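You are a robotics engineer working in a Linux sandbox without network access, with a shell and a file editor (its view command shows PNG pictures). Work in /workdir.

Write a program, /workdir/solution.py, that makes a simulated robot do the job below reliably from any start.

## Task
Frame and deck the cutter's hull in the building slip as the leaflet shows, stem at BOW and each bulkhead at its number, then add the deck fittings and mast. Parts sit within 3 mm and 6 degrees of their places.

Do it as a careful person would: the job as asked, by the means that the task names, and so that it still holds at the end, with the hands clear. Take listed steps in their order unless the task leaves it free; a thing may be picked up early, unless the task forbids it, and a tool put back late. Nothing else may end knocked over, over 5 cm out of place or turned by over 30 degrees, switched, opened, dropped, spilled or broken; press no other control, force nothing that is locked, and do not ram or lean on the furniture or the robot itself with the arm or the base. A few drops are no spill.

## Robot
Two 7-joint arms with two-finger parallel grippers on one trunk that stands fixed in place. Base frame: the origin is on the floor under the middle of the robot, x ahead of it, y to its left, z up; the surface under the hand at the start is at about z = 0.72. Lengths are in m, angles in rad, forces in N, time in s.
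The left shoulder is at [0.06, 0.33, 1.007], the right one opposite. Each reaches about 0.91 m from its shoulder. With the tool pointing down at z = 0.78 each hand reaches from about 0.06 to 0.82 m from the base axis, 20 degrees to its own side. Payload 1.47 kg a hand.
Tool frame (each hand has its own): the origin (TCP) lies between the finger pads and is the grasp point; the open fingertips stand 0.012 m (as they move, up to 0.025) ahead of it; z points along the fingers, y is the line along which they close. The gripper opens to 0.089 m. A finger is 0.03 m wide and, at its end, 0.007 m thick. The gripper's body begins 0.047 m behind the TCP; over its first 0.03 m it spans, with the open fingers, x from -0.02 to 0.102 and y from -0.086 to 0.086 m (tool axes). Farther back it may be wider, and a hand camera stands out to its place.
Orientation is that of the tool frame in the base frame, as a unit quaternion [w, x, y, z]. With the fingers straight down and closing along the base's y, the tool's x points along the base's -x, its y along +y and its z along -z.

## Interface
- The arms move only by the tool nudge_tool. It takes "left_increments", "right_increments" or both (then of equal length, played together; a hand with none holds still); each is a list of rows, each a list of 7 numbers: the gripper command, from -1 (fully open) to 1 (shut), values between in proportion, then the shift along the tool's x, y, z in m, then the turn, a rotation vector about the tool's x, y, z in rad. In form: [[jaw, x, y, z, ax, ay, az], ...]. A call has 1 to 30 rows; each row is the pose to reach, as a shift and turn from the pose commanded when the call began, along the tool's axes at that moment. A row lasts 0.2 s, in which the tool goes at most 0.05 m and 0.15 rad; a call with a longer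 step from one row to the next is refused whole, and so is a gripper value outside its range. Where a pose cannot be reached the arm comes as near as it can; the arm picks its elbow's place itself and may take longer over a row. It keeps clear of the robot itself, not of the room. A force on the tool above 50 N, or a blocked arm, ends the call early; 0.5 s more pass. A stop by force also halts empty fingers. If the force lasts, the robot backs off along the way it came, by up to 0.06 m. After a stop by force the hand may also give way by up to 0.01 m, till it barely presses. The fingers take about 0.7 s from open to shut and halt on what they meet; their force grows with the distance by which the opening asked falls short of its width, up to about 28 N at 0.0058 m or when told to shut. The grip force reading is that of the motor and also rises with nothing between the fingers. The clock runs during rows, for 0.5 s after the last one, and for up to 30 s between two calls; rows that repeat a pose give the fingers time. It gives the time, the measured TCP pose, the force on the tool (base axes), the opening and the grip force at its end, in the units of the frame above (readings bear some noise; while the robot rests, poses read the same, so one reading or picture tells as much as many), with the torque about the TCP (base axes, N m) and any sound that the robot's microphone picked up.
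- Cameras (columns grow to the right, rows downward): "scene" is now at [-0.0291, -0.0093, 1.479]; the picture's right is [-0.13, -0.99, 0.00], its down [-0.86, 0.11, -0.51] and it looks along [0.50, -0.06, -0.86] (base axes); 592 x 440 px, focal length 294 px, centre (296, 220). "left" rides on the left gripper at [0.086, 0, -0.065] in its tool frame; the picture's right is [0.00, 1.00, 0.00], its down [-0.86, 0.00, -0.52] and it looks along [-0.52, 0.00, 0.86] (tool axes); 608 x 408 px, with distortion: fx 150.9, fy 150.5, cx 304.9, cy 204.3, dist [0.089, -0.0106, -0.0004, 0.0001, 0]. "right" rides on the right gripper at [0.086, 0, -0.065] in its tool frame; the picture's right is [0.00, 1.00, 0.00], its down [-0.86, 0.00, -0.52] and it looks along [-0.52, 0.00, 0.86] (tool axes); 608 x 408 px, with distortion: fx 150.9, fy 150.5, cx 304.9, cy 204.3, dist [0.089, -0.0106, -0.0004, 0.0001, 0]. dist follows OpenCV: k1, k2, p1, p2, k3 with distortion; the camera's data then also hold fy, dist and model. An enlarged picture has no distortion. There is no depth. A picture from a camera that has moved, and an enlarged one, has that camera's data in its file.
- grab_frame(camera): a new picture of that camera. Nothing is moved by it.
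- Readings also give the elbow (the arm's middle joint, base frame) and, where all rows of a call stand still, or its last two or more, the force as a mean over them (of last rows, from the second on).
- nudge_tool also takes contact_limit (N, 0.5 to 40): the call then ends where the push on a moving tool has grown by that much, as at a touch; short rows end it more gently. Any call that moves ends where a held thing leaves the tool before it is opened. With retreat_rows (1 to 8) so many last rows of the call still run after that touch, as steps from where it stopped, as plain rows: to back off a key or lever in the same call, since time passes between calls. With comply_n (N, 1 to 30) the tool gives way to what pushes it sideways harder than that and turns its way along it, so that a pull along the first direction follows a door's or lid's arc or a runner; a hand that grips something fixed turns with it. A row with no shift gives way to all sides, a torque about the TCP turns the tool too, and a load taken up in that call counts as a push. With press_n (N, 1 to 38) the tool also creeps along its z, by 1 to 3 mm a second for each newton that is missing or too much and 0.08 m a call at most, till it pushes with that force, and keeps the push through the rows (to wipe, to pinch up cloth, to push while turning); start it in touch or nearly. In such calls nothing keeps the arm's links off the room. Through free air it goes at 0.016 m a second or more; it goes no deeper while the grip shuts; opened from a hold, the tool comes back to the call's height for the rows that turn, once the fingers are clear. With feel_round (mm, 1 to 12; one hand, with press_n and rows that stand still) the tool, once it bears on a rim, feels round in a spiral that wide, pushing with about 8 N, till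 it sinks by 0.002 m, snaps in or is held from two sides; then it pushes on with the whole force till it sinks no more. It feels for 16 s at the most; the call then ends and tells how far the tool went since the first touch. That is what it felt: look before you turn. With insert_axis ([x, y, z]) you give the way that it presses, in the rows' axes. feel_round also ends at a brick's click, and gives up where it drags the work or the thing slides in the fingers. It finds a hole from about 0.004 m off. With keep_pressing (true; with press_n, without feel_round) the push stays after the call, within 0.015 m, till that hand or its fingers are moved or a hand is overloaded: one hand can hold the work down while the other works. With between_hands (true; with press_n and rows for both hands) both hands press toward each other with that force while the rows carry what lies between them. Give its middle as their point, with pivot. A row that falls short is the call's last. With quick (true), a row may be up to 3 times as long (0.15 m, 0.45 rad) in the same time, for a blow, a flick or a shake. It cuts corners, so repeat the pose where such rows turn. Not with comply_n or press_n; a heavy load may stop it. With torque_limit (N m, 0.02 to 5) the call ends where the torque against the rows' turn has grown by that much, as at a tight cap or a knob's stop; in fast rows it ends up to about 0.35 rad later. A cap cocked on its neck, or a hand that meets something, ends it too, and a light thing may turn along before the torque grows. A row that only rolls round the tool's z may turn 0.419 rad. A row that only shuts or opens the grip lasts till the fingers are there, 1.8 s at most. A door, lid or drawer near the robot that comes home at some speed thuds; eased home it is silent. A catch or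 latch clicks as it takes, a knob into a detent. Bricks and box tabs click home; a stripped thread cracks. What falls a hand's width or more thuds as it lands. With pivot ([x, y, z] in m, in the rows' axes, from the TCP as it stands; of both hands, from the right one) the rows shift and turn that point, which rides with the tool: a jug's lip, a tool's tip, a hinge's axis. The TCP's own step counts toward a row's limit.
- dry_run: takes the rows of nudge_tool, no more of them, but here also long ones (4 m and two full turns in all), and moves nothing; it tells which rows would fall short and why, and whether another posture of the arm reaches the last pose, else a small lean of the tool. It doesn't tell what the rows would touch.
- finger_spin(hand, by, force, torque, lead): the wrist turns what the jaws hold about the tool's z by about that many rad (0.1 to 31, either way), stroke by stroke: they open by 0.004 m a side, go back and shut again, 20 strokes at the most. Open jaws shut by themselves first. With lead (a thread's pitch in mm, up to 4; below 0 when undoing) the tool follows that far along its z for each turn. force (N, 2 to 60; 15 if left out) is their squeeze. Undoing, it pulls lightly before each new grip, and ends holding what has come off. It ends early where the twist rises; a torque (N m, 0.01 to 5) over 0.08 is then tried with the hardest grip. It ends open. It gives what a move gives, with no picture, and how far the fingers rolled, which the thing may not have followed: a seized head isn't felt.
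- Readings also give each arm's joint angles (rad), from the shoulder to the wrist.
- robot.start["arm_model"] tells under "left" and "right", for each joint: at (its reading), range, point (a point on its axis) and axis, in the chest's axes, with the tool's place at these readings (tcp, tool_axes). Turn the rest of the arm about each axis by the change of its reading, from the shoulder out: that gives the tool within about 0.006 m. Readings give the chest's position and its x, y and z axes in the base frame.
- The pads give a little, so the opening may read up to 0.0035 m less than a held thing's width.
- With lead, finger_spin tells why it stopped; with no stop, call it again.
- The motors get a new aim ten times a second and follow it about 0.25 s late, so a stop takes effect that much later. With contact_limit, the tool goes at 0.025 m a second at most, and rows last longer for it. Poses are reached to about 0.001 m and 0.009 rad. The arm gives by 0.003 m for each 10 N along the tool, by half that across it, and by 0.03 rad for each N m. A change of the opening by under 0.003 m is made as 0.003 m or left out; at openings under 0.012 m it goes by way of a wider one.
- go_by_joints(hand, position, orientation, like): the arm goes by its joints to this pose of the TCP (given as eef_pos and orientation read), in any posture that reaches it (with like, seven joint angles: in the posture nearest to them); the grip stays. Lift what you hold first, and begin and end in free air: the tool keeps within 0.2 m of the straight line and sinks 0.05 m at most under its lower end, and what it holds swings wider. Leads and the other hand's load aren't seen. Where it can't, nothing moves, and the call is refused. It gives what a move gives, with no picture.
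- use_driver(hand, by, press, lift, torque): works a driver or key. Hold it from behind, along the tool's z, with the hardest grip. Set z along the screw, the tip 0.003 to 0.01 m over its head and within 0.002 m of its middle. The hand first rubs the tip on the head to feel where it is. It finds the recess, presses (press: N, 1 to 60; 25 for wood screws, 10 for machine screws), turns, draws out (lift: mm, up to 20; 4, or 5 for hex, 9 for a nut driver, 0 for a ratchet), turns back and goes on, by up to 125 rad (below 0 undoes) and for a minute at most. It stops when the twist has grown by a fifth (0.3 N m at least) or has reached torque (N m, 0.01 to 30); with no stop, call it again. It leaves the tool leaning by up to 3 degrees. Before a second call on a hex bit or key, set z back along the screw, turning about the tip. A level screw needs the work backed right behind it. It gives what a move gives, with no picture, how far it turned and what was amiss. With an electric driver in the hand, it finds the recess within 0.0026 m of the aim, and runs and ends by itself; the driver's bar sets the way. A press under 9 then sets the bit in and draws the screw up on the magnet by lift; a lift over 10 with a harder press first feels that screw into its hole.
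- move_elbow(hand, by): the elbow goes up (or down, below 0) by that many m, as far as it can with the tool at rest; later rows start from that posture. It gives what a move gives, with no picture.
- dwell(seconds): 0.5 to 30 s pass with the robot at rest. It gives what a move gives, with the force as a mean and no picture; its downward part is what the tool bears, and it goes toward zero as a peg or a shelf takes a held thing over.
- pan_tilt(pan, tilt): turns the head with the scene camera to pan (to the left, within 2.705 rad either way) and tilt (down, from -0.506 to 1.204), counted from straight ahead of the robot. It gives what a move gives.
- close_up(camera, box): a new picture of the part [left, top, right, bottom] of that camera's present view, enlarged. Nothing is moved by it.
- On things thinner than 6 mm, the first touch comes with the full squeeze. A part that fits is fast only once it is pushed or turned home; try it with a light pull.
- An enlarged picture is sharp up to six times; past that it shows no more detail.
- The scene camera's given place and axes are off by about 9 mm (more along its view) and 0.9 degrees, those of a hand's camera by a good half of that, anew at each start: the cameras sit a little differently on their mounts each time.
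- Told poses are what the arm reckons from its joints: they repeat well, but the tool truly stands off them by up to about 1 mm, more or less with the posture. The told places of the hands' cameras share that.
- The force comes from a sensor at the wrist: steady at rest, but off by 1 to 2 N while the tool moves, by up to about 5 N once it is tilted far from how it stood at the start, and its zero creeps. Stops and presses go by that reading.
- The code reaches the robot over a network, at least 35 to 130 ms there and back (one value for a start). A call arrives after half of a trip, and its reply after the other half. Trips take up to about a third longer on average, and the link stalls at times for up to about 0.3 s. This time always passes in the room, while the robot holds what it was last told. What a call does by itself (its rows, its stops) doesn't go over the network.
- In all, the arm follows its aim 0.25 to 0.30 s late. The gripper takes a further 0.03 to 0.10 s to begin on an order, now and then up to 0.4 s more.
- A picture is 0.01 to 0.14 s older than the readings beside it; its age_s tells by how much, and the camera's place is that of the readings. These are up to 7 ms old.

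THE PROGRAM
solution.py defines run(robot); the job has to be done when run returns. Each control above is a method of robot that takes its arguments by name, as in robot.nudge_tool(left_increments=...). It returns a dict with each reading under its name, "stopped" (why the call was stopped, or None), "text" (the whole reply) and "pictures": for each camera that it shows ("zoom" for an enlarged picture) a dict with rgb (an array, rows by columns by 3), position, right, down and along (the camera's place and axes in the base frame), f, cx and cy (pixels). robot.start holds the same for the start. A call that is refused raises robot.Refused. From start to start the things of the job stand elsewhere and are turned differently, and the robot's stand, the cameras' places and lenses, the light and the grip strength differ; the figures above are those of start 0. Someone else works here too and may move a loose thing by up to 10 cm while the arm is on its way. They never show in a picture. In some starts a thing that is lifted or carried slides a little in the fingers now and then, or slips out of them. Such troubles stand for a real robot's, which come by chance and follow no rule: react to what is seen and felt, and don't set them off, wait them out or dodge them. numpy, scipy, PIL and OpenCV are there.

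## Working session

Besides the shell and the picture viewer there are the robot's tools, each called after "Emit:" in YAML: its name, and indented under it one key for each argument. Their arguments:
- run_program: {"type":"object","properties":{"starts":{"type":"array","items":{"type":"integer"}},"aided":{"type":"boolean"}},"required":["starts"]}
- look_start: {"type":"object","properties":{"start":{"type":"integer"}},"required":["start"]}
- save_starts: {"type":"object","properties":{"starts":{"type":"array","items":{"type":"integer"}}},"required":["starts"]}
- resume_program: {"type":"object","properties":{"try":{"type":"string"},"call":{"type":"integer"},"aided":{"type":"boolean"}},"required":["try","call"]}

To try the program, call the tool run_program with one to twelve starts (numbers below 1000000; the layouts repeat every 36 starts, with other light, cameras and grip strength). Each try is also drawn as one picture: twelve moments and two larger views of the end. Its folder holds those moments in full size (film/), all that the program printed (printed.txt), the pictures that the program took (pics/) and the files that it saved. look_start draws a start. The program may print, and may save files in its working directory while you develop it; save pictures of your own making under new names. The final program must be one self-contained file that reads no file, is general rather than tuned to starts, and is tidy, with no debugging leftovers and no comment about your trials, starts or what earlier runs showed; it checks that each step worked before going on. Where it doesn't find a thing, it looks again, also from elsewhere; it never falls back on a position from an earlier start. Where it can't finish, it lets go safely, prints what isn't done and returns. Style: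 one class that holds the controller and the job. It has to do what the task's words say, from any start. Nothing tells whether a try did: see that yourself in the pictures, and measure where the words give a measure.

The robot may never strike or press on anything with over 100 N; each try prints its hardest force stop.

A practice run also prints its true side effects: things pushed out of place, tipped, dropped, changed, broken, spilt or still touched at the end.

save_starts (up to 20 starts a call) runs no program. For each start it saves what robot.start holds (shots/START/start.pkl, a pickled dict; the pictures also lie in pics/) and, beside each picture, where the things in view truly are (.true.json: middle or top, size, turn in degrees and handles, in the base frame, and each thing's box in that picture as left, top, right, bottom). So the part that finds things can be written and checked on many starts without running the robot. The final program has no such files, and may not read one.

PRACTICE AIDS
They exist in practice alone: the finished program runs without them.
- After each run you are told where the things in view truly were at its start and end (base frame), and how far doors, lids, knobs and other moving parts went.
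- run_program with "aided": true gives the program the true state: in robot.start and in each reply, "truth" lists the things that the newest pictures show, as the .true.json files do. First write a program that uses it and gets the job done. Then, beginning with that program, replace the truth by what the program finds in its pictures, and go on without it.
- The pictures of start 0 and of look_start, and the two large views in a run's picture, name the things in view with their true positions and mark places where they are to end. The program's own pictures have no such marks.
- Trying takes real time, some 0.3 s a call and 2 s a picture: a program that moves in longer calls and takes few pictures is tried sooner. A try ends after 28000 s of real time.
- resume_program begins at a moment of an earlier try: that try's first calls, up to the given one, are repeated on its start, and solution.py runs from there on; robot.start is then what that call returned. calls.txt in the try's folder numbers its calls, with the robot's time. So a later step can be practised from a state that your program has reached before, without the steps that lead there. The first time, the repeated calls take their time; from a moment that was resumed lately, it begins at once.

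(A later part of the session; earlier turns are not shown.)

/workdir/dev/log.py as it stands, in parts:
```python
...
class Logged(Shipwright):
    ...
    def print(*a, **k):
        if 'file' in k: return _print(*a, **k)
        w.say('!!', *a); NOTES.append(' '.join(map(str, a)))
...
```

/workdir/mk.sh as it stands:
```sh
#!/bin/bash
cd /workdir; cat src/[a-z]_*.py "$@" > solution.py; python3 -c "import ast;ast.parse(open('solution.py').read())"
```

View /workdir/runs/033_start105/film.png

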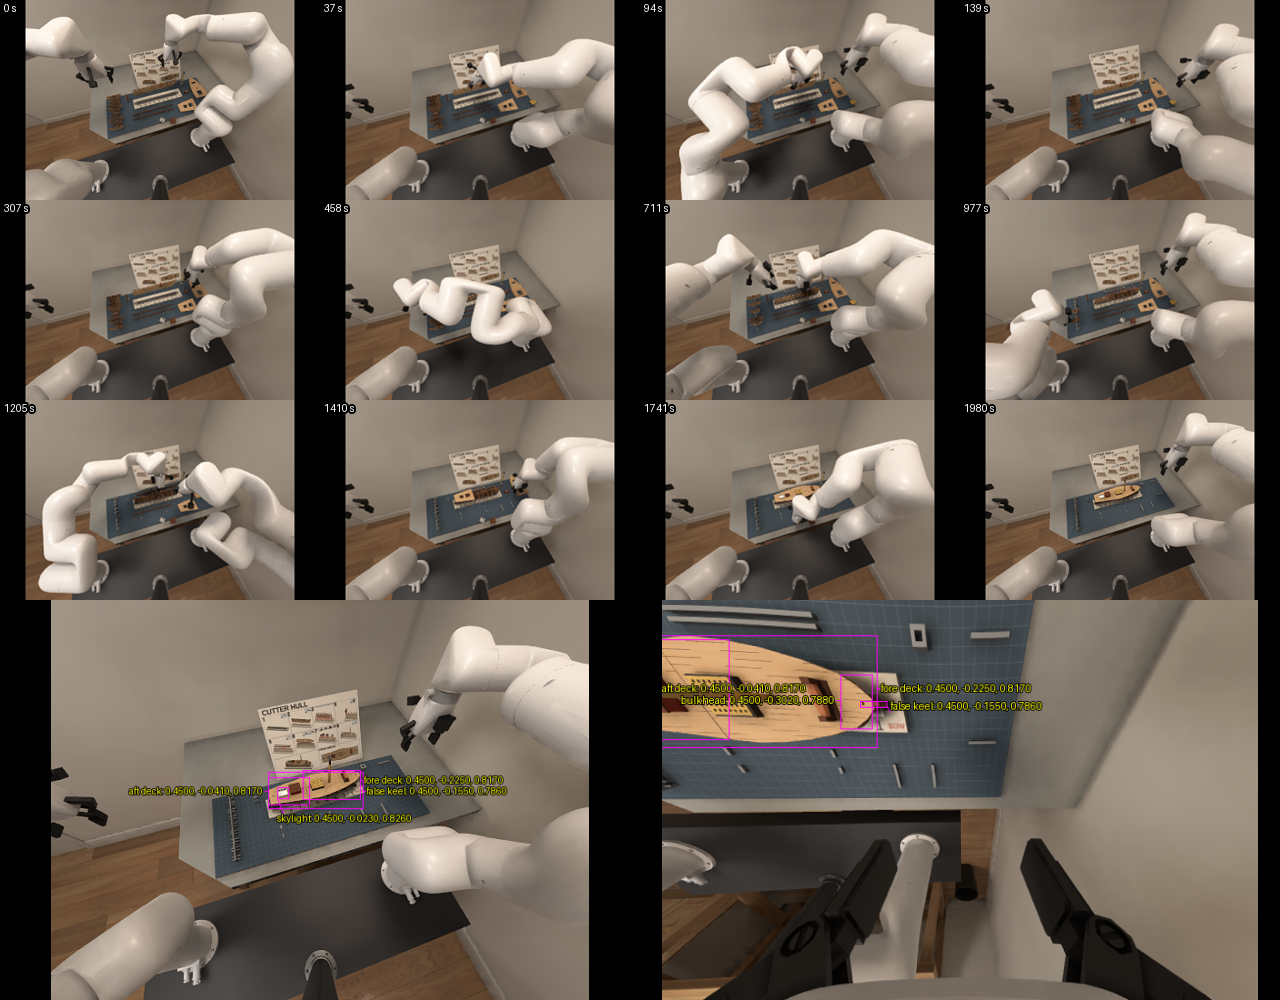

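```bash
cd /workdir && ./mk.sh dev/log.py; cp /tmp/solution_033.py dev/solution_033.py; sed -n '95,215p' runs/033_start105/calls.txt | awk '{printf "%s:%s:%s ", $1,$2,substr($4,1,2)}'
```

```text
95:144.0:nu 96:145.0:nu 97:145.1:cl 98:180.1:nu 99:181.1:nu 100:181.2:cl 101:184.2:nu 102:185.3:nu 103:186.3:nu 104:187.3:nu 105:187.4:cl 106:190.5:nu 107:191.5:nu 108:191.6:cl 109:205.2:nu 110:206.2:nu 111:207.2:nu 112:208.3:nu 113:208.3:cl 114:211.5:nu 115:212.5:nu 116:212.6:cl 117:215.6:nu 118:216.7:nu 119:216.7:cl 120:235.0:nu 121:237.6:nu 122:238.6:nu 123:238.7:cl 124:241.9:nu 125:242.9:nu 126:243.9:nu 127:244.0:cl 128:247.1:nu 129:248.1:nu 130:249.1:nu 131:250.1:nu 132:250.2:cl 133:273.8:nu 134:274.8:nu 135:275.8:nu 136:275.9:cl 137:279.0:nu 138:280.0:nu 139:280.0:cl 140:283.1:nu 141:284.1:nu 142:284.2:cl 143:306.8:nu 144:307.8:nu 145:308.8:nu 146:308.9:cl 147:312.2:nu 148:313.2:nu 149:314.2:nu 150:314.3:cl 151:317.4:nu 152:318.4:nu 153:318.5:cl 154:340.7:nu 155:341.7:nu 156:342.7:nu 157:343.8:nu 158:343.8:cl 159:347.0:nu 160:348.0:nu 161:348.0:cl 162:351.1:nu 163:352.1:nu 164:352.2:cl 165:369.0:dr 166:369.1:dr 167:372.7:nu 168:373.7:nu 169:373.8:cl 170:376.9:nu 171:377.9:nu 172:378.0:cl 173:379.6:nu 174:380.7:nu 175:384.1:nu 176:385.5:nu 177:387.9:nu 178:389.8:nu 179:390.8:nu 180:390.9:dr 181:397.1:nu 182:398.2:nu 183:399.2:nu 184:399.2:cl 185:399.4:cl 186:404.9:nu 187:405.9:nu 188:406.0:cl 189:406.1:cl 190:410.5:nu 191:411.6:nu 192:414.8:nu 193:416.0:nu 194:418.0:nu 195:424.3:nu 196:425.3:nu 197:428.6:nu 198:429.6:nu 199:429.7:cl 200:432.8:nu 201:433.8:nu 202:433.9:cl 203:437.7:dr 204:437.8:dr 205:442.2:nu 206:443.3:nu 207:443.3:cl 208:446.6:nu 209:447.6:nu 210:447.7:cl 211:449.4:nu 212:450.4:nu 213:453.7:nu 214:455.1:nu 215:458.1:nu 
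```

Emit:
run_program:
  starts: [105]
  aided: false

```text
start 105: the program ran to its end; ended at 2037 s after 1149 calls; force stops 0; side effects: none; picture: runs/034_start105/film.png
truly, at the start (base frame, m): false keel middle [0.548, -0.155, 0.77], turned -90.0 degrees; bulkhead middle [0.388, 0.195, 0.756], turned 0.0 degrees; bulkhead middle [0.524, 0.195, 0.756], turned 0.0 degrees; bulkhead middle [0.286, 0.195, 0.756], turned 0.0 degrees; bulkhead middle [0.456, 0.195, 0.756], turned 0.0 degrees; bulkhead middle [0.558, 0.195, 0.756], turned 0.0 degrees; bulkhead middle [0.354, 0.195, 0.756], turned 0.0 degrees; bulkhead middle [0.49, 0.195, 0.756], turned 0.0 degrees; bulkhead middle [0.32, 0.195, 0.756], turned 0.0 degrees; bulkhead middle [0.422, 0.195, 0.756], turned 0.0 degrees; transom middle [0.515, 0.093, 0.756], turned -90.0 degrees; deck stringer middle [0.358, -0.082, 0.742], turned -90.0 degrees; deck stringer middle [0.32, -0.082, 0.742], turned -90.0 degrees; aft deck middle [0.307, -0.353, 0.743], turned -90.0 degrees; fore deck middle [0.462, -0.512, 0.743], turned 0.0 degrees; skylight middle [0.255, -0.128, 0.74], turned 44.0 degrees
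truly, at the end (base frame, m): false keel middle [0.45, -0.155, 0.786], turned -90.0 degrees; bulkhead middle [0.45, -0.302, 0.788], turned -90.0 degrees; bulkhead middle [0.45, -0.264, 0.788], turned -90.0 degrees; bulkhead middle [0.45, -0.226, 0.788], turned -90.0 degrees; bulkhead middle [0.45, -0.188, 0.788], turned -90.0 degrees; bulkhead middle [0.45, -0.15, 0.788], turned -90.0 degrees; bulkhead middle [0.45, -0.112, 0.788], turned -90.0 degrees; bulkhead middle [0.45, -0.074, 0.788], turned -90.0 degrees; bulkhead middle [0.45, -0.036, 0.788], turned -90.0 degrees; bulkhead middle [0.45, 0.002, 0.788], turned -90.0 degrees; transom middle [0.45, 0.028, 0.788], turned -90.0 degrees; deck stringer middle [0.47, -0.149, 0.81], turned -90.0 degrees; deck stringer middle [0.43, -0.149, 0.81], turned -90.0 degrees; aft deck middle [0.45, -0.041, 0.817], turned -90.0 degrees; fore deck middle [0.45, -0.225, 0.817], turned -90.0 degrees; skylight middle [0.45, -0.023, 0.826], turned 90.0 degrees
Setback: the aft deck slipped from the fingers. The hull is framed, decked and fitted out.
done 20 calls 1149 time 2037.2 cpu 383
```

```bash
cd /workdir; cp /tmp/solution_033.py solution.py; for c in 81 248 345 577 746; do echo "-- $c"; sed -n "$((c-9)),$((c+7))p" runs/033_start105/calls.txt | awk '{printf "%s:%s:%s ", $1,$2,substr($4,1,2)}'; echo; done; grep -E "reset|SHORT|STOP|=====" runs/034_start105/log.txt | cut -c1-190
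```

```text
-- 81
72:115.5:nu 73:115.5:cl 74:117.8:nu 75:118.8:nu 76:119.8:nu 77:119.9:cl 78:124.0:nu 79:125.0:nu 80:126.1:nu 81:128.0:go 82:130.2:nu 83:131.2:nu 84:132.2:nu 85:133.2:nu 86:133.3:cl 87:135.5:nu 88:136.6:nu 
-- 248
239:498.9:nu 240:498.9:cl 241:502.1:nu 242:503.1:nu 243:503.1:cl 244:506.7:nu 245:507.7:nu 246:508.7:nu 247:509.7:nu 248:511.4:go 249:513.5:dr 250:513.6:dr 251:520.0:nu 252:521.4:nu 253:522.4:nu 254:522.5:cl 255:525.6:nu 
-- 345
336:651.3:cl 337:654.4:nu 338:655.4:nu 339:656.4:nu 340:656.5:cl 341:660.4:nu 342:661.4:nu 343:662.4:nu 344:663.4:nu 345:667.0:go 346:668.6:dr 347:668.7:dr 348:675.0:nu 349:676.0:nu 350:677.0:nu 351:677.0:cl 352:680.1:nu 
-- 577
568:1017.8:nu 569:1018.8:nu 570:1018.9:cl 571:1022.0:nu 572:1023.0:nu 573:1023.0:cl 574:1028.3:nu 575:1029.3:nu 576:1030.3:nu 577:1033.7:go 578:1035.2:dr 579:1035.2:dr 580:1040.1:nu 581:1041.1:nu 582:1041.2:cl 583:1044.3:nu 584:1045.3:nu 
-- 746
737:1304.5:nu 738:1305.5:nu 739:1305.6:cl 740:1308.7:nu 741:1309.7:nu 742:1309.8:cl 743:1314.7:nu 744:1315.7:nu 745:1316.8:nu 746:1320.6:go 747:1320.7:dr 748:1320.7:dr 749:1325.4:nu 750:1326.4:nu 751:1326.5:cl 752:1329.6:nu 753:1330.6:nu 
   4   10.8    reset left [ 0.7 -0.2 -0.2  2.  -0.1  1.4 -2.7] [-0.4 -0.5 -0.   2.3 -0.   1.3 -0.4] 3.4s
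   6   15.2    reset right [-1.2  0.4  1.6  1.7 -0.4  1.4 -2.7] [-0.4 -0.5 -0.   2.3 -0.   1.3 -0.4] 3.4s
  80  125.7    reset left [ 0.6 -0.8 -0.7  2.3 -0.5  1.5  0.1] [-0.4 -0.5 -0.   2.3 -0.   1.3 -0.4] 2.0s
 135  282.5 ===== keel [-0.4 -0.5 -0.   2.3 -0.   1.3 -0.4] [ 0.2 -0.5  0.7  2.9  0.5  0.8 -1.6]
 183  371.6 ===== bulkhead 1 [-0.4 -0.5 -0.   2.3 -0.   1.3 -0.4] [-0.7 -0.2  1.   2.2  0.2  1.  -1.3]
 229  446.5 ===== bulkhead 2 [-0.4 -0.5  0.   2.3  0.   1.3 -0.4] [-1.  -0.1  1.1  2.4  0.1  0.8  0. ]
 277  521.9 ===== bulkhead 3 [-0.5 -0.5  0.   2.3  0.   1.3 -0.4] [-1.8  0.4  2.   2.5 -0.5  0.9  0.6]
 281  531.6    reset right [-2.2  1.   2.3  2.3 -0.7  1.6  0.3] [-0.4 -0.5 -0.   2.3 -0.   1.3 -0.4] 3.6s
 327  606.4 ===== bulkhead 4 [-0.4 -0.5  0.   2.3  0.   1.3 -0.4] [-1.6  0.5  1.9  2.5 -0.6  0.9  0.7]
 331  616.4    reset right [-2.2  1.1  2.3  2.3 -0.7  1.7  0.4] [-0.4 -0.5 -0.   2.3 -0.   1.3 -0.4] 3.6s
 376  691.8 ===== bulkhead 5 [-0.5 -0.5  0.   2.3  0.   1.3 -0.4] [-0.4 -0.3  0.8  2.6  0.2  0.7  0.2]
 422  769.1 ===== bulkhead 6 [ 0.4  0.8  0.6  1.3 -0.4  1.2  1.1] [-0.5 -0.5  0.1  2.3  0.1  1.3 -0.5]
 462  837.9 ===== bulkhead 7 [ 0.2  0.7  0.8  1.5 -0.5  1.2  1.1] [-0.6 -0.5  0.1  2.3  0.1  1.3 -0.5]
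 510  911.2 ===== bulkhead 8 [ 0.   0.7  0.9  1.7 -0.6  1.1  1.1] [-0.6 -0.5  0.1  2.3  0.1  1.3 -0.5]
 541  957.5    STOP left stopped in row 22 (left hand): the force on the tool changed by as much as  F [ 1.1 -0.6  0.9] w 0.0048
 543  960.0    STOP left stopped in row 5 (left hand): the force on the tool changed by as much as w F [ 0.8 -0.6  1.1] w 0.0048
 556  981.9 ===== bulkhead 9 [-1.6 -0.6  2.2  1.8  0.5  1.   0.4] [-0.6 -0.5  0.1  2.3  0.1  1.3 -0.5]
 559  991.3    reset left [-2.2  1.1  2.3  2.3 -0.7  1.7  0.4] [-0.4 -0.5 -0.   2.3 -0.   1.3 -0.4] 3.5s
 600 1056.7 ===== transom [-0.1  0.4  0.8  1.9 -0.4  1.   0.9] [-0.5 -0.5  0.1  2.3  0.1  1.3 -0.5]
 641 1121.2 ===== port stringer [-0.1  0.4  0.8  2.  -0.3  0.9  0.8] [-0.6 -0.5  0.1  2.3  0.1  1.3 -0.5]
 682 1190.7 ===== starboard stringer [-0.2  0.4  1.   1.8 -0.4  1.2 -0.6] [-0.5 -0.5  0.1  2.3  0.1  1.3 -0.5]
 723 1258.7 ===== aft deck [ 0.5  0.8  0.9  1.1 -0.6  1.6 -0.3] [-0.6 -0.5  0.1  2.3  0.1  1.3 -0.5]
 741 1289.2    STOP right stopped in row 7 (right hand): the held thing left the tool; the commanded  F [-0.9 -0.8 -1.7] w 0.0
 741 1289.2 ===== aft deck [-0.8 -0.5  0.3  2.3  0.2  1.3 -0.6] [-0.  -0.3  0.3  2.6  0.1  0.8 -1.5]
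 814 1435.3 ===== fore deck [-0.8 -0.5  0.3  2.3  0.2  1.3 -0.6] [-0.  -0.   0.6  2.2  0.   1.  -0.9]
 860 1514.5 ===== windlass [-0.8 -0.5  0.3  2.3  0.2  1.3 -0.6] [-1.2 -0.3  1.5  2.1  0.3  1.   1.7]
 907 1591.7 ===== grating [-0.7 -0.5  0.3  2.3  0.1  1.3 -0.6] [-0.5 -0.2  0.6  2.4  0.1  0.9  0. ]
 950 1664.8 ===== skylight [-0.7 -0.5  0.3  2.3  0.1  1.3 -0.6] [ 0.  -0.1  0.4  2.3  0.   0.9 -1.2]
 992 1737.1 ===== companion [-0.8 -0.5  0.3  2.3  0.1  1.3 -0.6] [-0.1  0.2  0.8  2.  -0.2  1.  -0.8]
1016 1795.2    STOP right stopped in row 22 (right hand): the force on the tool changed by as much as F [-0.6 -0.2 -0.4] w 0.0
1018 1798.2    SHORT right [0.06 -0.23 9.70 | 0.11 0.03 -0.00] [225.90 -198.30 779.20 | 173.69 46.80 -0.36] [0.36, -0.468, 0.501, 3.131, 0.494, 0.482, -0.157] []
1020 1805.9 ===== companion [-0.8 -0.5  0.3  2.3  0.1  1.3 -0.6] [ 0.3 -0.4  0.6  2.8  0.4  0.7  0.1]
1094 1950.8 ===== mast [-0.8 -0.5  0.3  2.3  0.1  1.3 -0.6] [-0.   0.1  0.6  2.1 -0.1  0.9 -0.9]
1137 2019.0 ===== true up
```

```bash
cd /workdir; cmp solution.py runs/033_start105/solution.py && echo "solution.py = clean 033 build"; python3 - <<'E'
L=[l.split() for l in open('runs/033_start105/calls.txt')]
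t=0;out=[]
for n,s,_,k in L:
    out.append((int(n),float(s)-t,k[:2])); t=float(s)
line=''
for i,(n,d,k) in enumerate(out):
    if n<165: continue
    if k=='dr' and out[i-1][2]!='dr' and out[i+1][2]=='dr' : print(line); line='%d@%s: '%(n,L[i][1])
    line+= ('%.1f '%d if k=='nu' else k[0]+' ')
print(line)
E
sed -n '/ 992 /,/1020 1805.9 =====/p' runs/034_start105/log.txt | cut -c1-200
```

```text
solution.py = clean 033 build

165@369.0: d d 3.6 1.0 c 3.1 1.0 c 1.6 1.1 3.4 1.4 2.4 1.9 1.0 d 6.2 1.1 1.0 c c 5.5 1.0 c c 4.4 1.1 3.2 1.2 2.0 6.3 1.0 3.3 1.0 c 3.1 1.0 c 
203@437.7: d d 4.4 1.1 c 3.3 1.0 c 1.7 1.0 3.3 1.4 3.0 4.4 1.0 1.0 d 4.3 1.0 c c 1.7 1.0 1.0 c c 2.0 1.0 1.2 6.2 1.6 1.2 2.1 4.2 1.1 3.1 1.0 c 3.2 1.0 c 3.6 1.0 1.0 1.0 g 
249@513.5: d d 6.4 1.4 1.0 c 3.1 1.0 c 1.8 1.0 3.4 1.2 3.1 4.1 1.1 1.0 d 4.0 1.0 c c 2.2 1.0 1.0 1.0 c c 1.8 1.0 6.2 1.6 1.2 2.1 4.1 1.0 3.1 1.0 c 3.2 1.0 c 
291@583.4: d d 4.0 1.0 1.1 1.0 c 3.1 1.0 1.1 1.0 c 1.2 1.1 3.2 1.4 3.2 4.2 1.0 1.0 d 4.0 1.0 1.1 1.0 c c 1.9 1.0 1.0 1.1 c c 1.9 1.0 1.0 6.2 1.6 1.2 2.1 4.0 1.1 1.0 3.1 1.0 c 3.1 1.0 1.0 c 3.9 1.0 1.0 1.0 g 
346@668.6: d d 6.3 1.0 1.0 c 3.1 1.0 c 1.7 1.0 3.5 1.2 3.0 4.3 1.1 d 3.8 1.0 1.1 c c 2.1 1.0 1.0 c c 2.0 1.0 1.0 1.0 6.2 1.6 1.3 2.0 3.9 1.0 1.0 1.0 3.1 1.0 c 3.1 1.0 c 5.3 1.0 
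393@745.4: d d 5.1 1.0 1.0 1.0 c 3.1 1.0 c 1.9 1.0 3.3 1.5 3.2 4.3 1.0 d 3.8 1.1 c c 2.4 1.0 c c 1.8 1.0 1.0 1.0 6.2 1.7 1.2 2.0 3.9 1.0 3.1 1.0 1.0 1.0 c 3.2 1.0 1.0 1.1 c 
439@819.0: d d 3.3 1.0 1.1 c 3.1 1.0 c 1.8 1.0 1.0 1.1 3.2 1.4 3.0 4.2 1.0 1.0 1.0 d 3.8 1.0 c c 2.0 1.0 c c 2.0 1.0 6.2 1.6 1.2 2.0 3.9 1.0 1.0 1.2 3.1 1.0 1.0 c 3.1 1.0 1.0 c 
486@890.2: d d 3.3 1.0 c 3.2 1.0 1.0 c 1.7 1.0 3.3 1.2 3.0 4.1 1.0 1.0 1.0 d 3.8 1.0 1.0 1.0 c c 1.7 1.2 c c 1.6 1.1 6.2 1.6 1.2 2.0 3.9 1.0 1.1 1.0 3.2 1.0 c 3.1 1.0 c 
531@958.8: d d 3.2 1.0 c 3.1 1.1 c 1.1 1.0 3.5 1.2 3.2 4.4 1.0 1.0 d 3.8 1.0 1.1 c c 1.7 1.0 1.0 1.0 c c 1.7 1.0 6.3 1.6 1.2 2.1 3.8 1.0 1.0 3.1 1.0 c 3.1 1.0 c 5.3 1.0 1.0 g 
578@1035.2: d d 4.9 1.0 c 3.1 1.0 c 1.3 1.0 3.5 1.2 3.0 4.4 1.0 1.0 d 3.9 1.0 c c 1.9 1.1 1.0 c c 1.7 1.0 6.2 1.6 1.3 2.0 3.9 1.0 3.1 1.0 c 3.1 1.0 c 
618@1102.3: d d 3.5 1.0 c 3.1 1.0 c 1.1 1.1 3.4 1.2 3.0 2.1 1.0 d 3.8 1.0 c c 1.8 1.1 1.0 1.0 5.1 1.0 3.5 1.2 2.0 3.8 1.1 1.0 1.0 3.1 1.0 1.0 c 3.1 1.0 c 
658@1166.5: d d 3.1 1.0 c 3.1 1.0 c 1.5 1.0 1.0 1.0 3.4 1.3 1.8 2.7 1.0 d 6.4 0.8 1.0 1.0 1.1 c c 4.0 1.0 c c 3.5 1.0 2.7 1.2 2.0 6.2 1.0 1.0 1.0 3.3 1.0 1.1 c 3.1 1.0 c 
703@1241.7: d d 4.7 1.1 c 3.2 1.0 c 1.1 1.1 4.8 1.2 2.0 2.5 1.0 d 6.3 1.1 1.0 1.0 c c 5.6 1.0 c c 3.5 1.0 2.6 1.2 2.1 6.1 1.0 1.0 3.3 1.0 c 3.1 1.0 c 4.9 1.0 1.1 g 
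747@1320.7: d d 4.7 1.0 c 3.1 1.0 c 2.0 1.0 1.0 3.4 1.2 1.0 2.1 3.3 1.0 d 6.3 1.0 c c 3.0 1.0 c c 4.4 1.1 2.7 1.2 2.0 6.3 1.0 3.1 1.0 c 3.1 1.0 c 
786@1386.9: d d 6.3 1.2 1.1 c 3.1 1.1 c 1.6 1.0 3.4 1.2 1.1 2.0 5.7 1.0 d 6.3 1.0 1.0 1.0 c c 3.0 1.1 1.0 c c 2.3 1.1 1.0 1.0 2.6 1.2 2.1 6.1 1.0 1.0 3.3 1.0 c 3.2 1.0 1.0 c 
832@1466.1: d d 4.4 1.0 c 3.2 1.0 c 1.8 1.0 5.9 1.2 2.1 4.3 1.0 d 4.3 1.0 1.0 c c 1.6 1.0 c c 1.6 1.0 2.2 1.3 2.0 4.1 1.0 1.0 1.0 3.1 1.0 1.0 c 3.1 1.0 c 
873@1532.5: d d 4.1 1.0 1.0 c 3.2 1.0 c 1.3 1.0 3.3 1.2 1.0 1.8 6.6 1.0 1.0 1.1 d 6.2 1.1 1.0 c c 1.8 1.0 c c 1.9 1.0 2.2 1.2 2.1 6.0 1.0 1.1 3.1 1.0 c 3.0 1.1 c 
916@1607.2: d d 3.3 1.0 c 3.2 1.0 1.0 c 1.9 1.0 3.4 1.2 1.0 2.2 3.1 1.0 d 6.3 1.0 1.0 1.0 c c 3.1 1.1 1.0 1.0 c c 1.7 1.0 2.2 1.2 2.1 6.1 1.0 1.0 1.0 3.0 1.1 1.0 1.0 c 3.1 1.0 c 
963@1682.3: d d 4.5 1.0 1.0 1.0 
969@1689.9: d d d d d d d d d d d d d d d 5.6 1.0 1.1 1.0 5.3 1.6 4.7 2.6 4.3 1.0 1.0 c 3.1 1.0 1.0 c 3.1 1.0 c 9.4 1.0 c 3.2 1.0 c 3.1 1.1 c 15.6 1.1 1.0 c 3.1 1.0 1.0 c 3.2 1.0 1.0 c 
1024@1824.9: d d 4.0 1.0 c 3.1 1.0 c 1.7 1.0 3.2 2.0 1.0 2.0 3.4 1.0 d 6.3 1.0 c c 1.7 1.0 c c 1.6 1.0 1.0 2.3 1.1 1.4 1.2 1.4 1.2 2.0 6.1 1.1 1.0 1.0 3.0 1.1 1.0 1.0 c 3.2 1.0 1.0 1.0 c 
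1073@1899.3: d d 5.9 1.0 c 3.1 1.0 c 1.7 1.1 3.4 1.4 2.2 3.0 1.0 d 4.4 1.0 1.0 1.1 c c 1.8 1.1 1.0 1.0 c c 1.6 1.0 1.1 5.4 1.3 2.1 5.4 1.0 1.0 1.1 3.0 1.1 c 3.2 1.0 c 3.1 1.0 c 3.1 1.0 c 4.1 1.1 
 992 1737.1    base aft deck v[190, 191] d [0.18 -0.08 0.53 | -0.13 -0.09 0.39] sh 0.94/0.91 n 180 sd 0.03 0.02 0.04 0.08 0.07 0.04
 992 1737.1    fit skylight v[190, 191] d [0.29 -0.37 -0.19 | -0.22 0.02 -0.09] sh 0.96/0.96 n 573 sd 0.04 0.04 0.05 0.16 0.12 0.08
 992 1737.1 CHECK skylight True [0.00 0.00 0.00 | 0.00 0.00 0.00]
 992 1737.1 ===== companion [-0.8 -0.5  0.3  2.3  0.1  1.3 -0.6] [-0.1  0.2  0.8  2.  -0.2  1.  -0.8]
 994 1737.1    cannot reach right [217.25 -193.63 758.70 | 113.70 102.97 7.33] ease 0.029 right hand would fall short: row 5 (row 5: the arm would meet the robot's body; short by 0.007 m and 0.0 rad; 
 998 1750.2    cannot reach left [214.52 -197.66 764.69 | -112.06 117.28 -23.41] ease 0.132 left hand would fall short: row 8, 9 (row 8: the arm would meet the other arm; short by 0.069 m and 0.0 rad;
1000 1750.2    cannot reach right [217.09 -188.29 759.66 | 108.96 93.34 -7.26] ease 0.101 right hand would fall short: row 7 (row 7: the arm would meet the robot's body; short by 0.006 m and 0.0 rad; 
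1002 1750.2    cannot reach left [217.25 -193.63 758.70 | -114.14 126.04 -39.97] ease 0.080 left hand would fall short: row 9 (row 9: the arm would meet the robot's body; short by 0.015 m and 0.0 rad;
1004 1750.2    cannot reach left [216.89 -201.84 758.64 | -108.63 107.77 -8.17] ease 0.123 left hand would fall short: row 8, 9 (row 8: the arm would meet the other arm; short by 0.088 m and 0.0 rad; 
1006 1750.2    cannot reach right [216.71 -192.14 760.13 | 103.15 83.21 -20.64] ease 0.110 right hand would fall short: row 7 (row 7: the arm would meet the robot's body; short by 0.005 m and 0.0 rad;
1008 1750.2    cannot reach left [216.26 -207.16 759.53 | -104.06 97.67 5.82] ease 0.051 left hand would fall short: row 9, 10 (row 9: the arm would meet the other arm; short by 0.096 m and 0.0 rad; n
1010 1750.2    cannot reach left [217.09 -188.29 759.66 | 107.84 -125.90 54.48] ease 0.025 left hand would fall short: row 9 (row 9: the arm would meet the robot's body; short by 0.015 m and 0.0 rad; 
1010 1750.2 NOPLAN companion [55.67 -220.96 -14.51 | 22.97 -0.13 -2.66]
1016 1795.2    STOP right stopped in row 22 (right hand): the force on the tool changed by as much as F [-0.6 -0.2 -0.4] w 0.0
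1016 1795.2    creep left 5.19 F [-0.6 -0.2 -0.4] w 0.0
1018 1798.2    SHORT right [0.06 -0.23 9.70 | 0.11 0.03 -0.00] [225.90 -198.30 779.20 | 173.69 46.80 -0.36] [0.36, -0.468, 0.501, 3.131, 0.494, 0.482, -0.157] []
1020 1805.9 DRAG companion [ 28.4 106.5   0. ] lean 0 cpu 29
1020 1805.9 ===== companion [-0.8 -0.5  0.3  2.3  0.1  1.3 -0.6] [ 0.3 -0.4  0.6  2.8  0.4  0.7  0.1]
```

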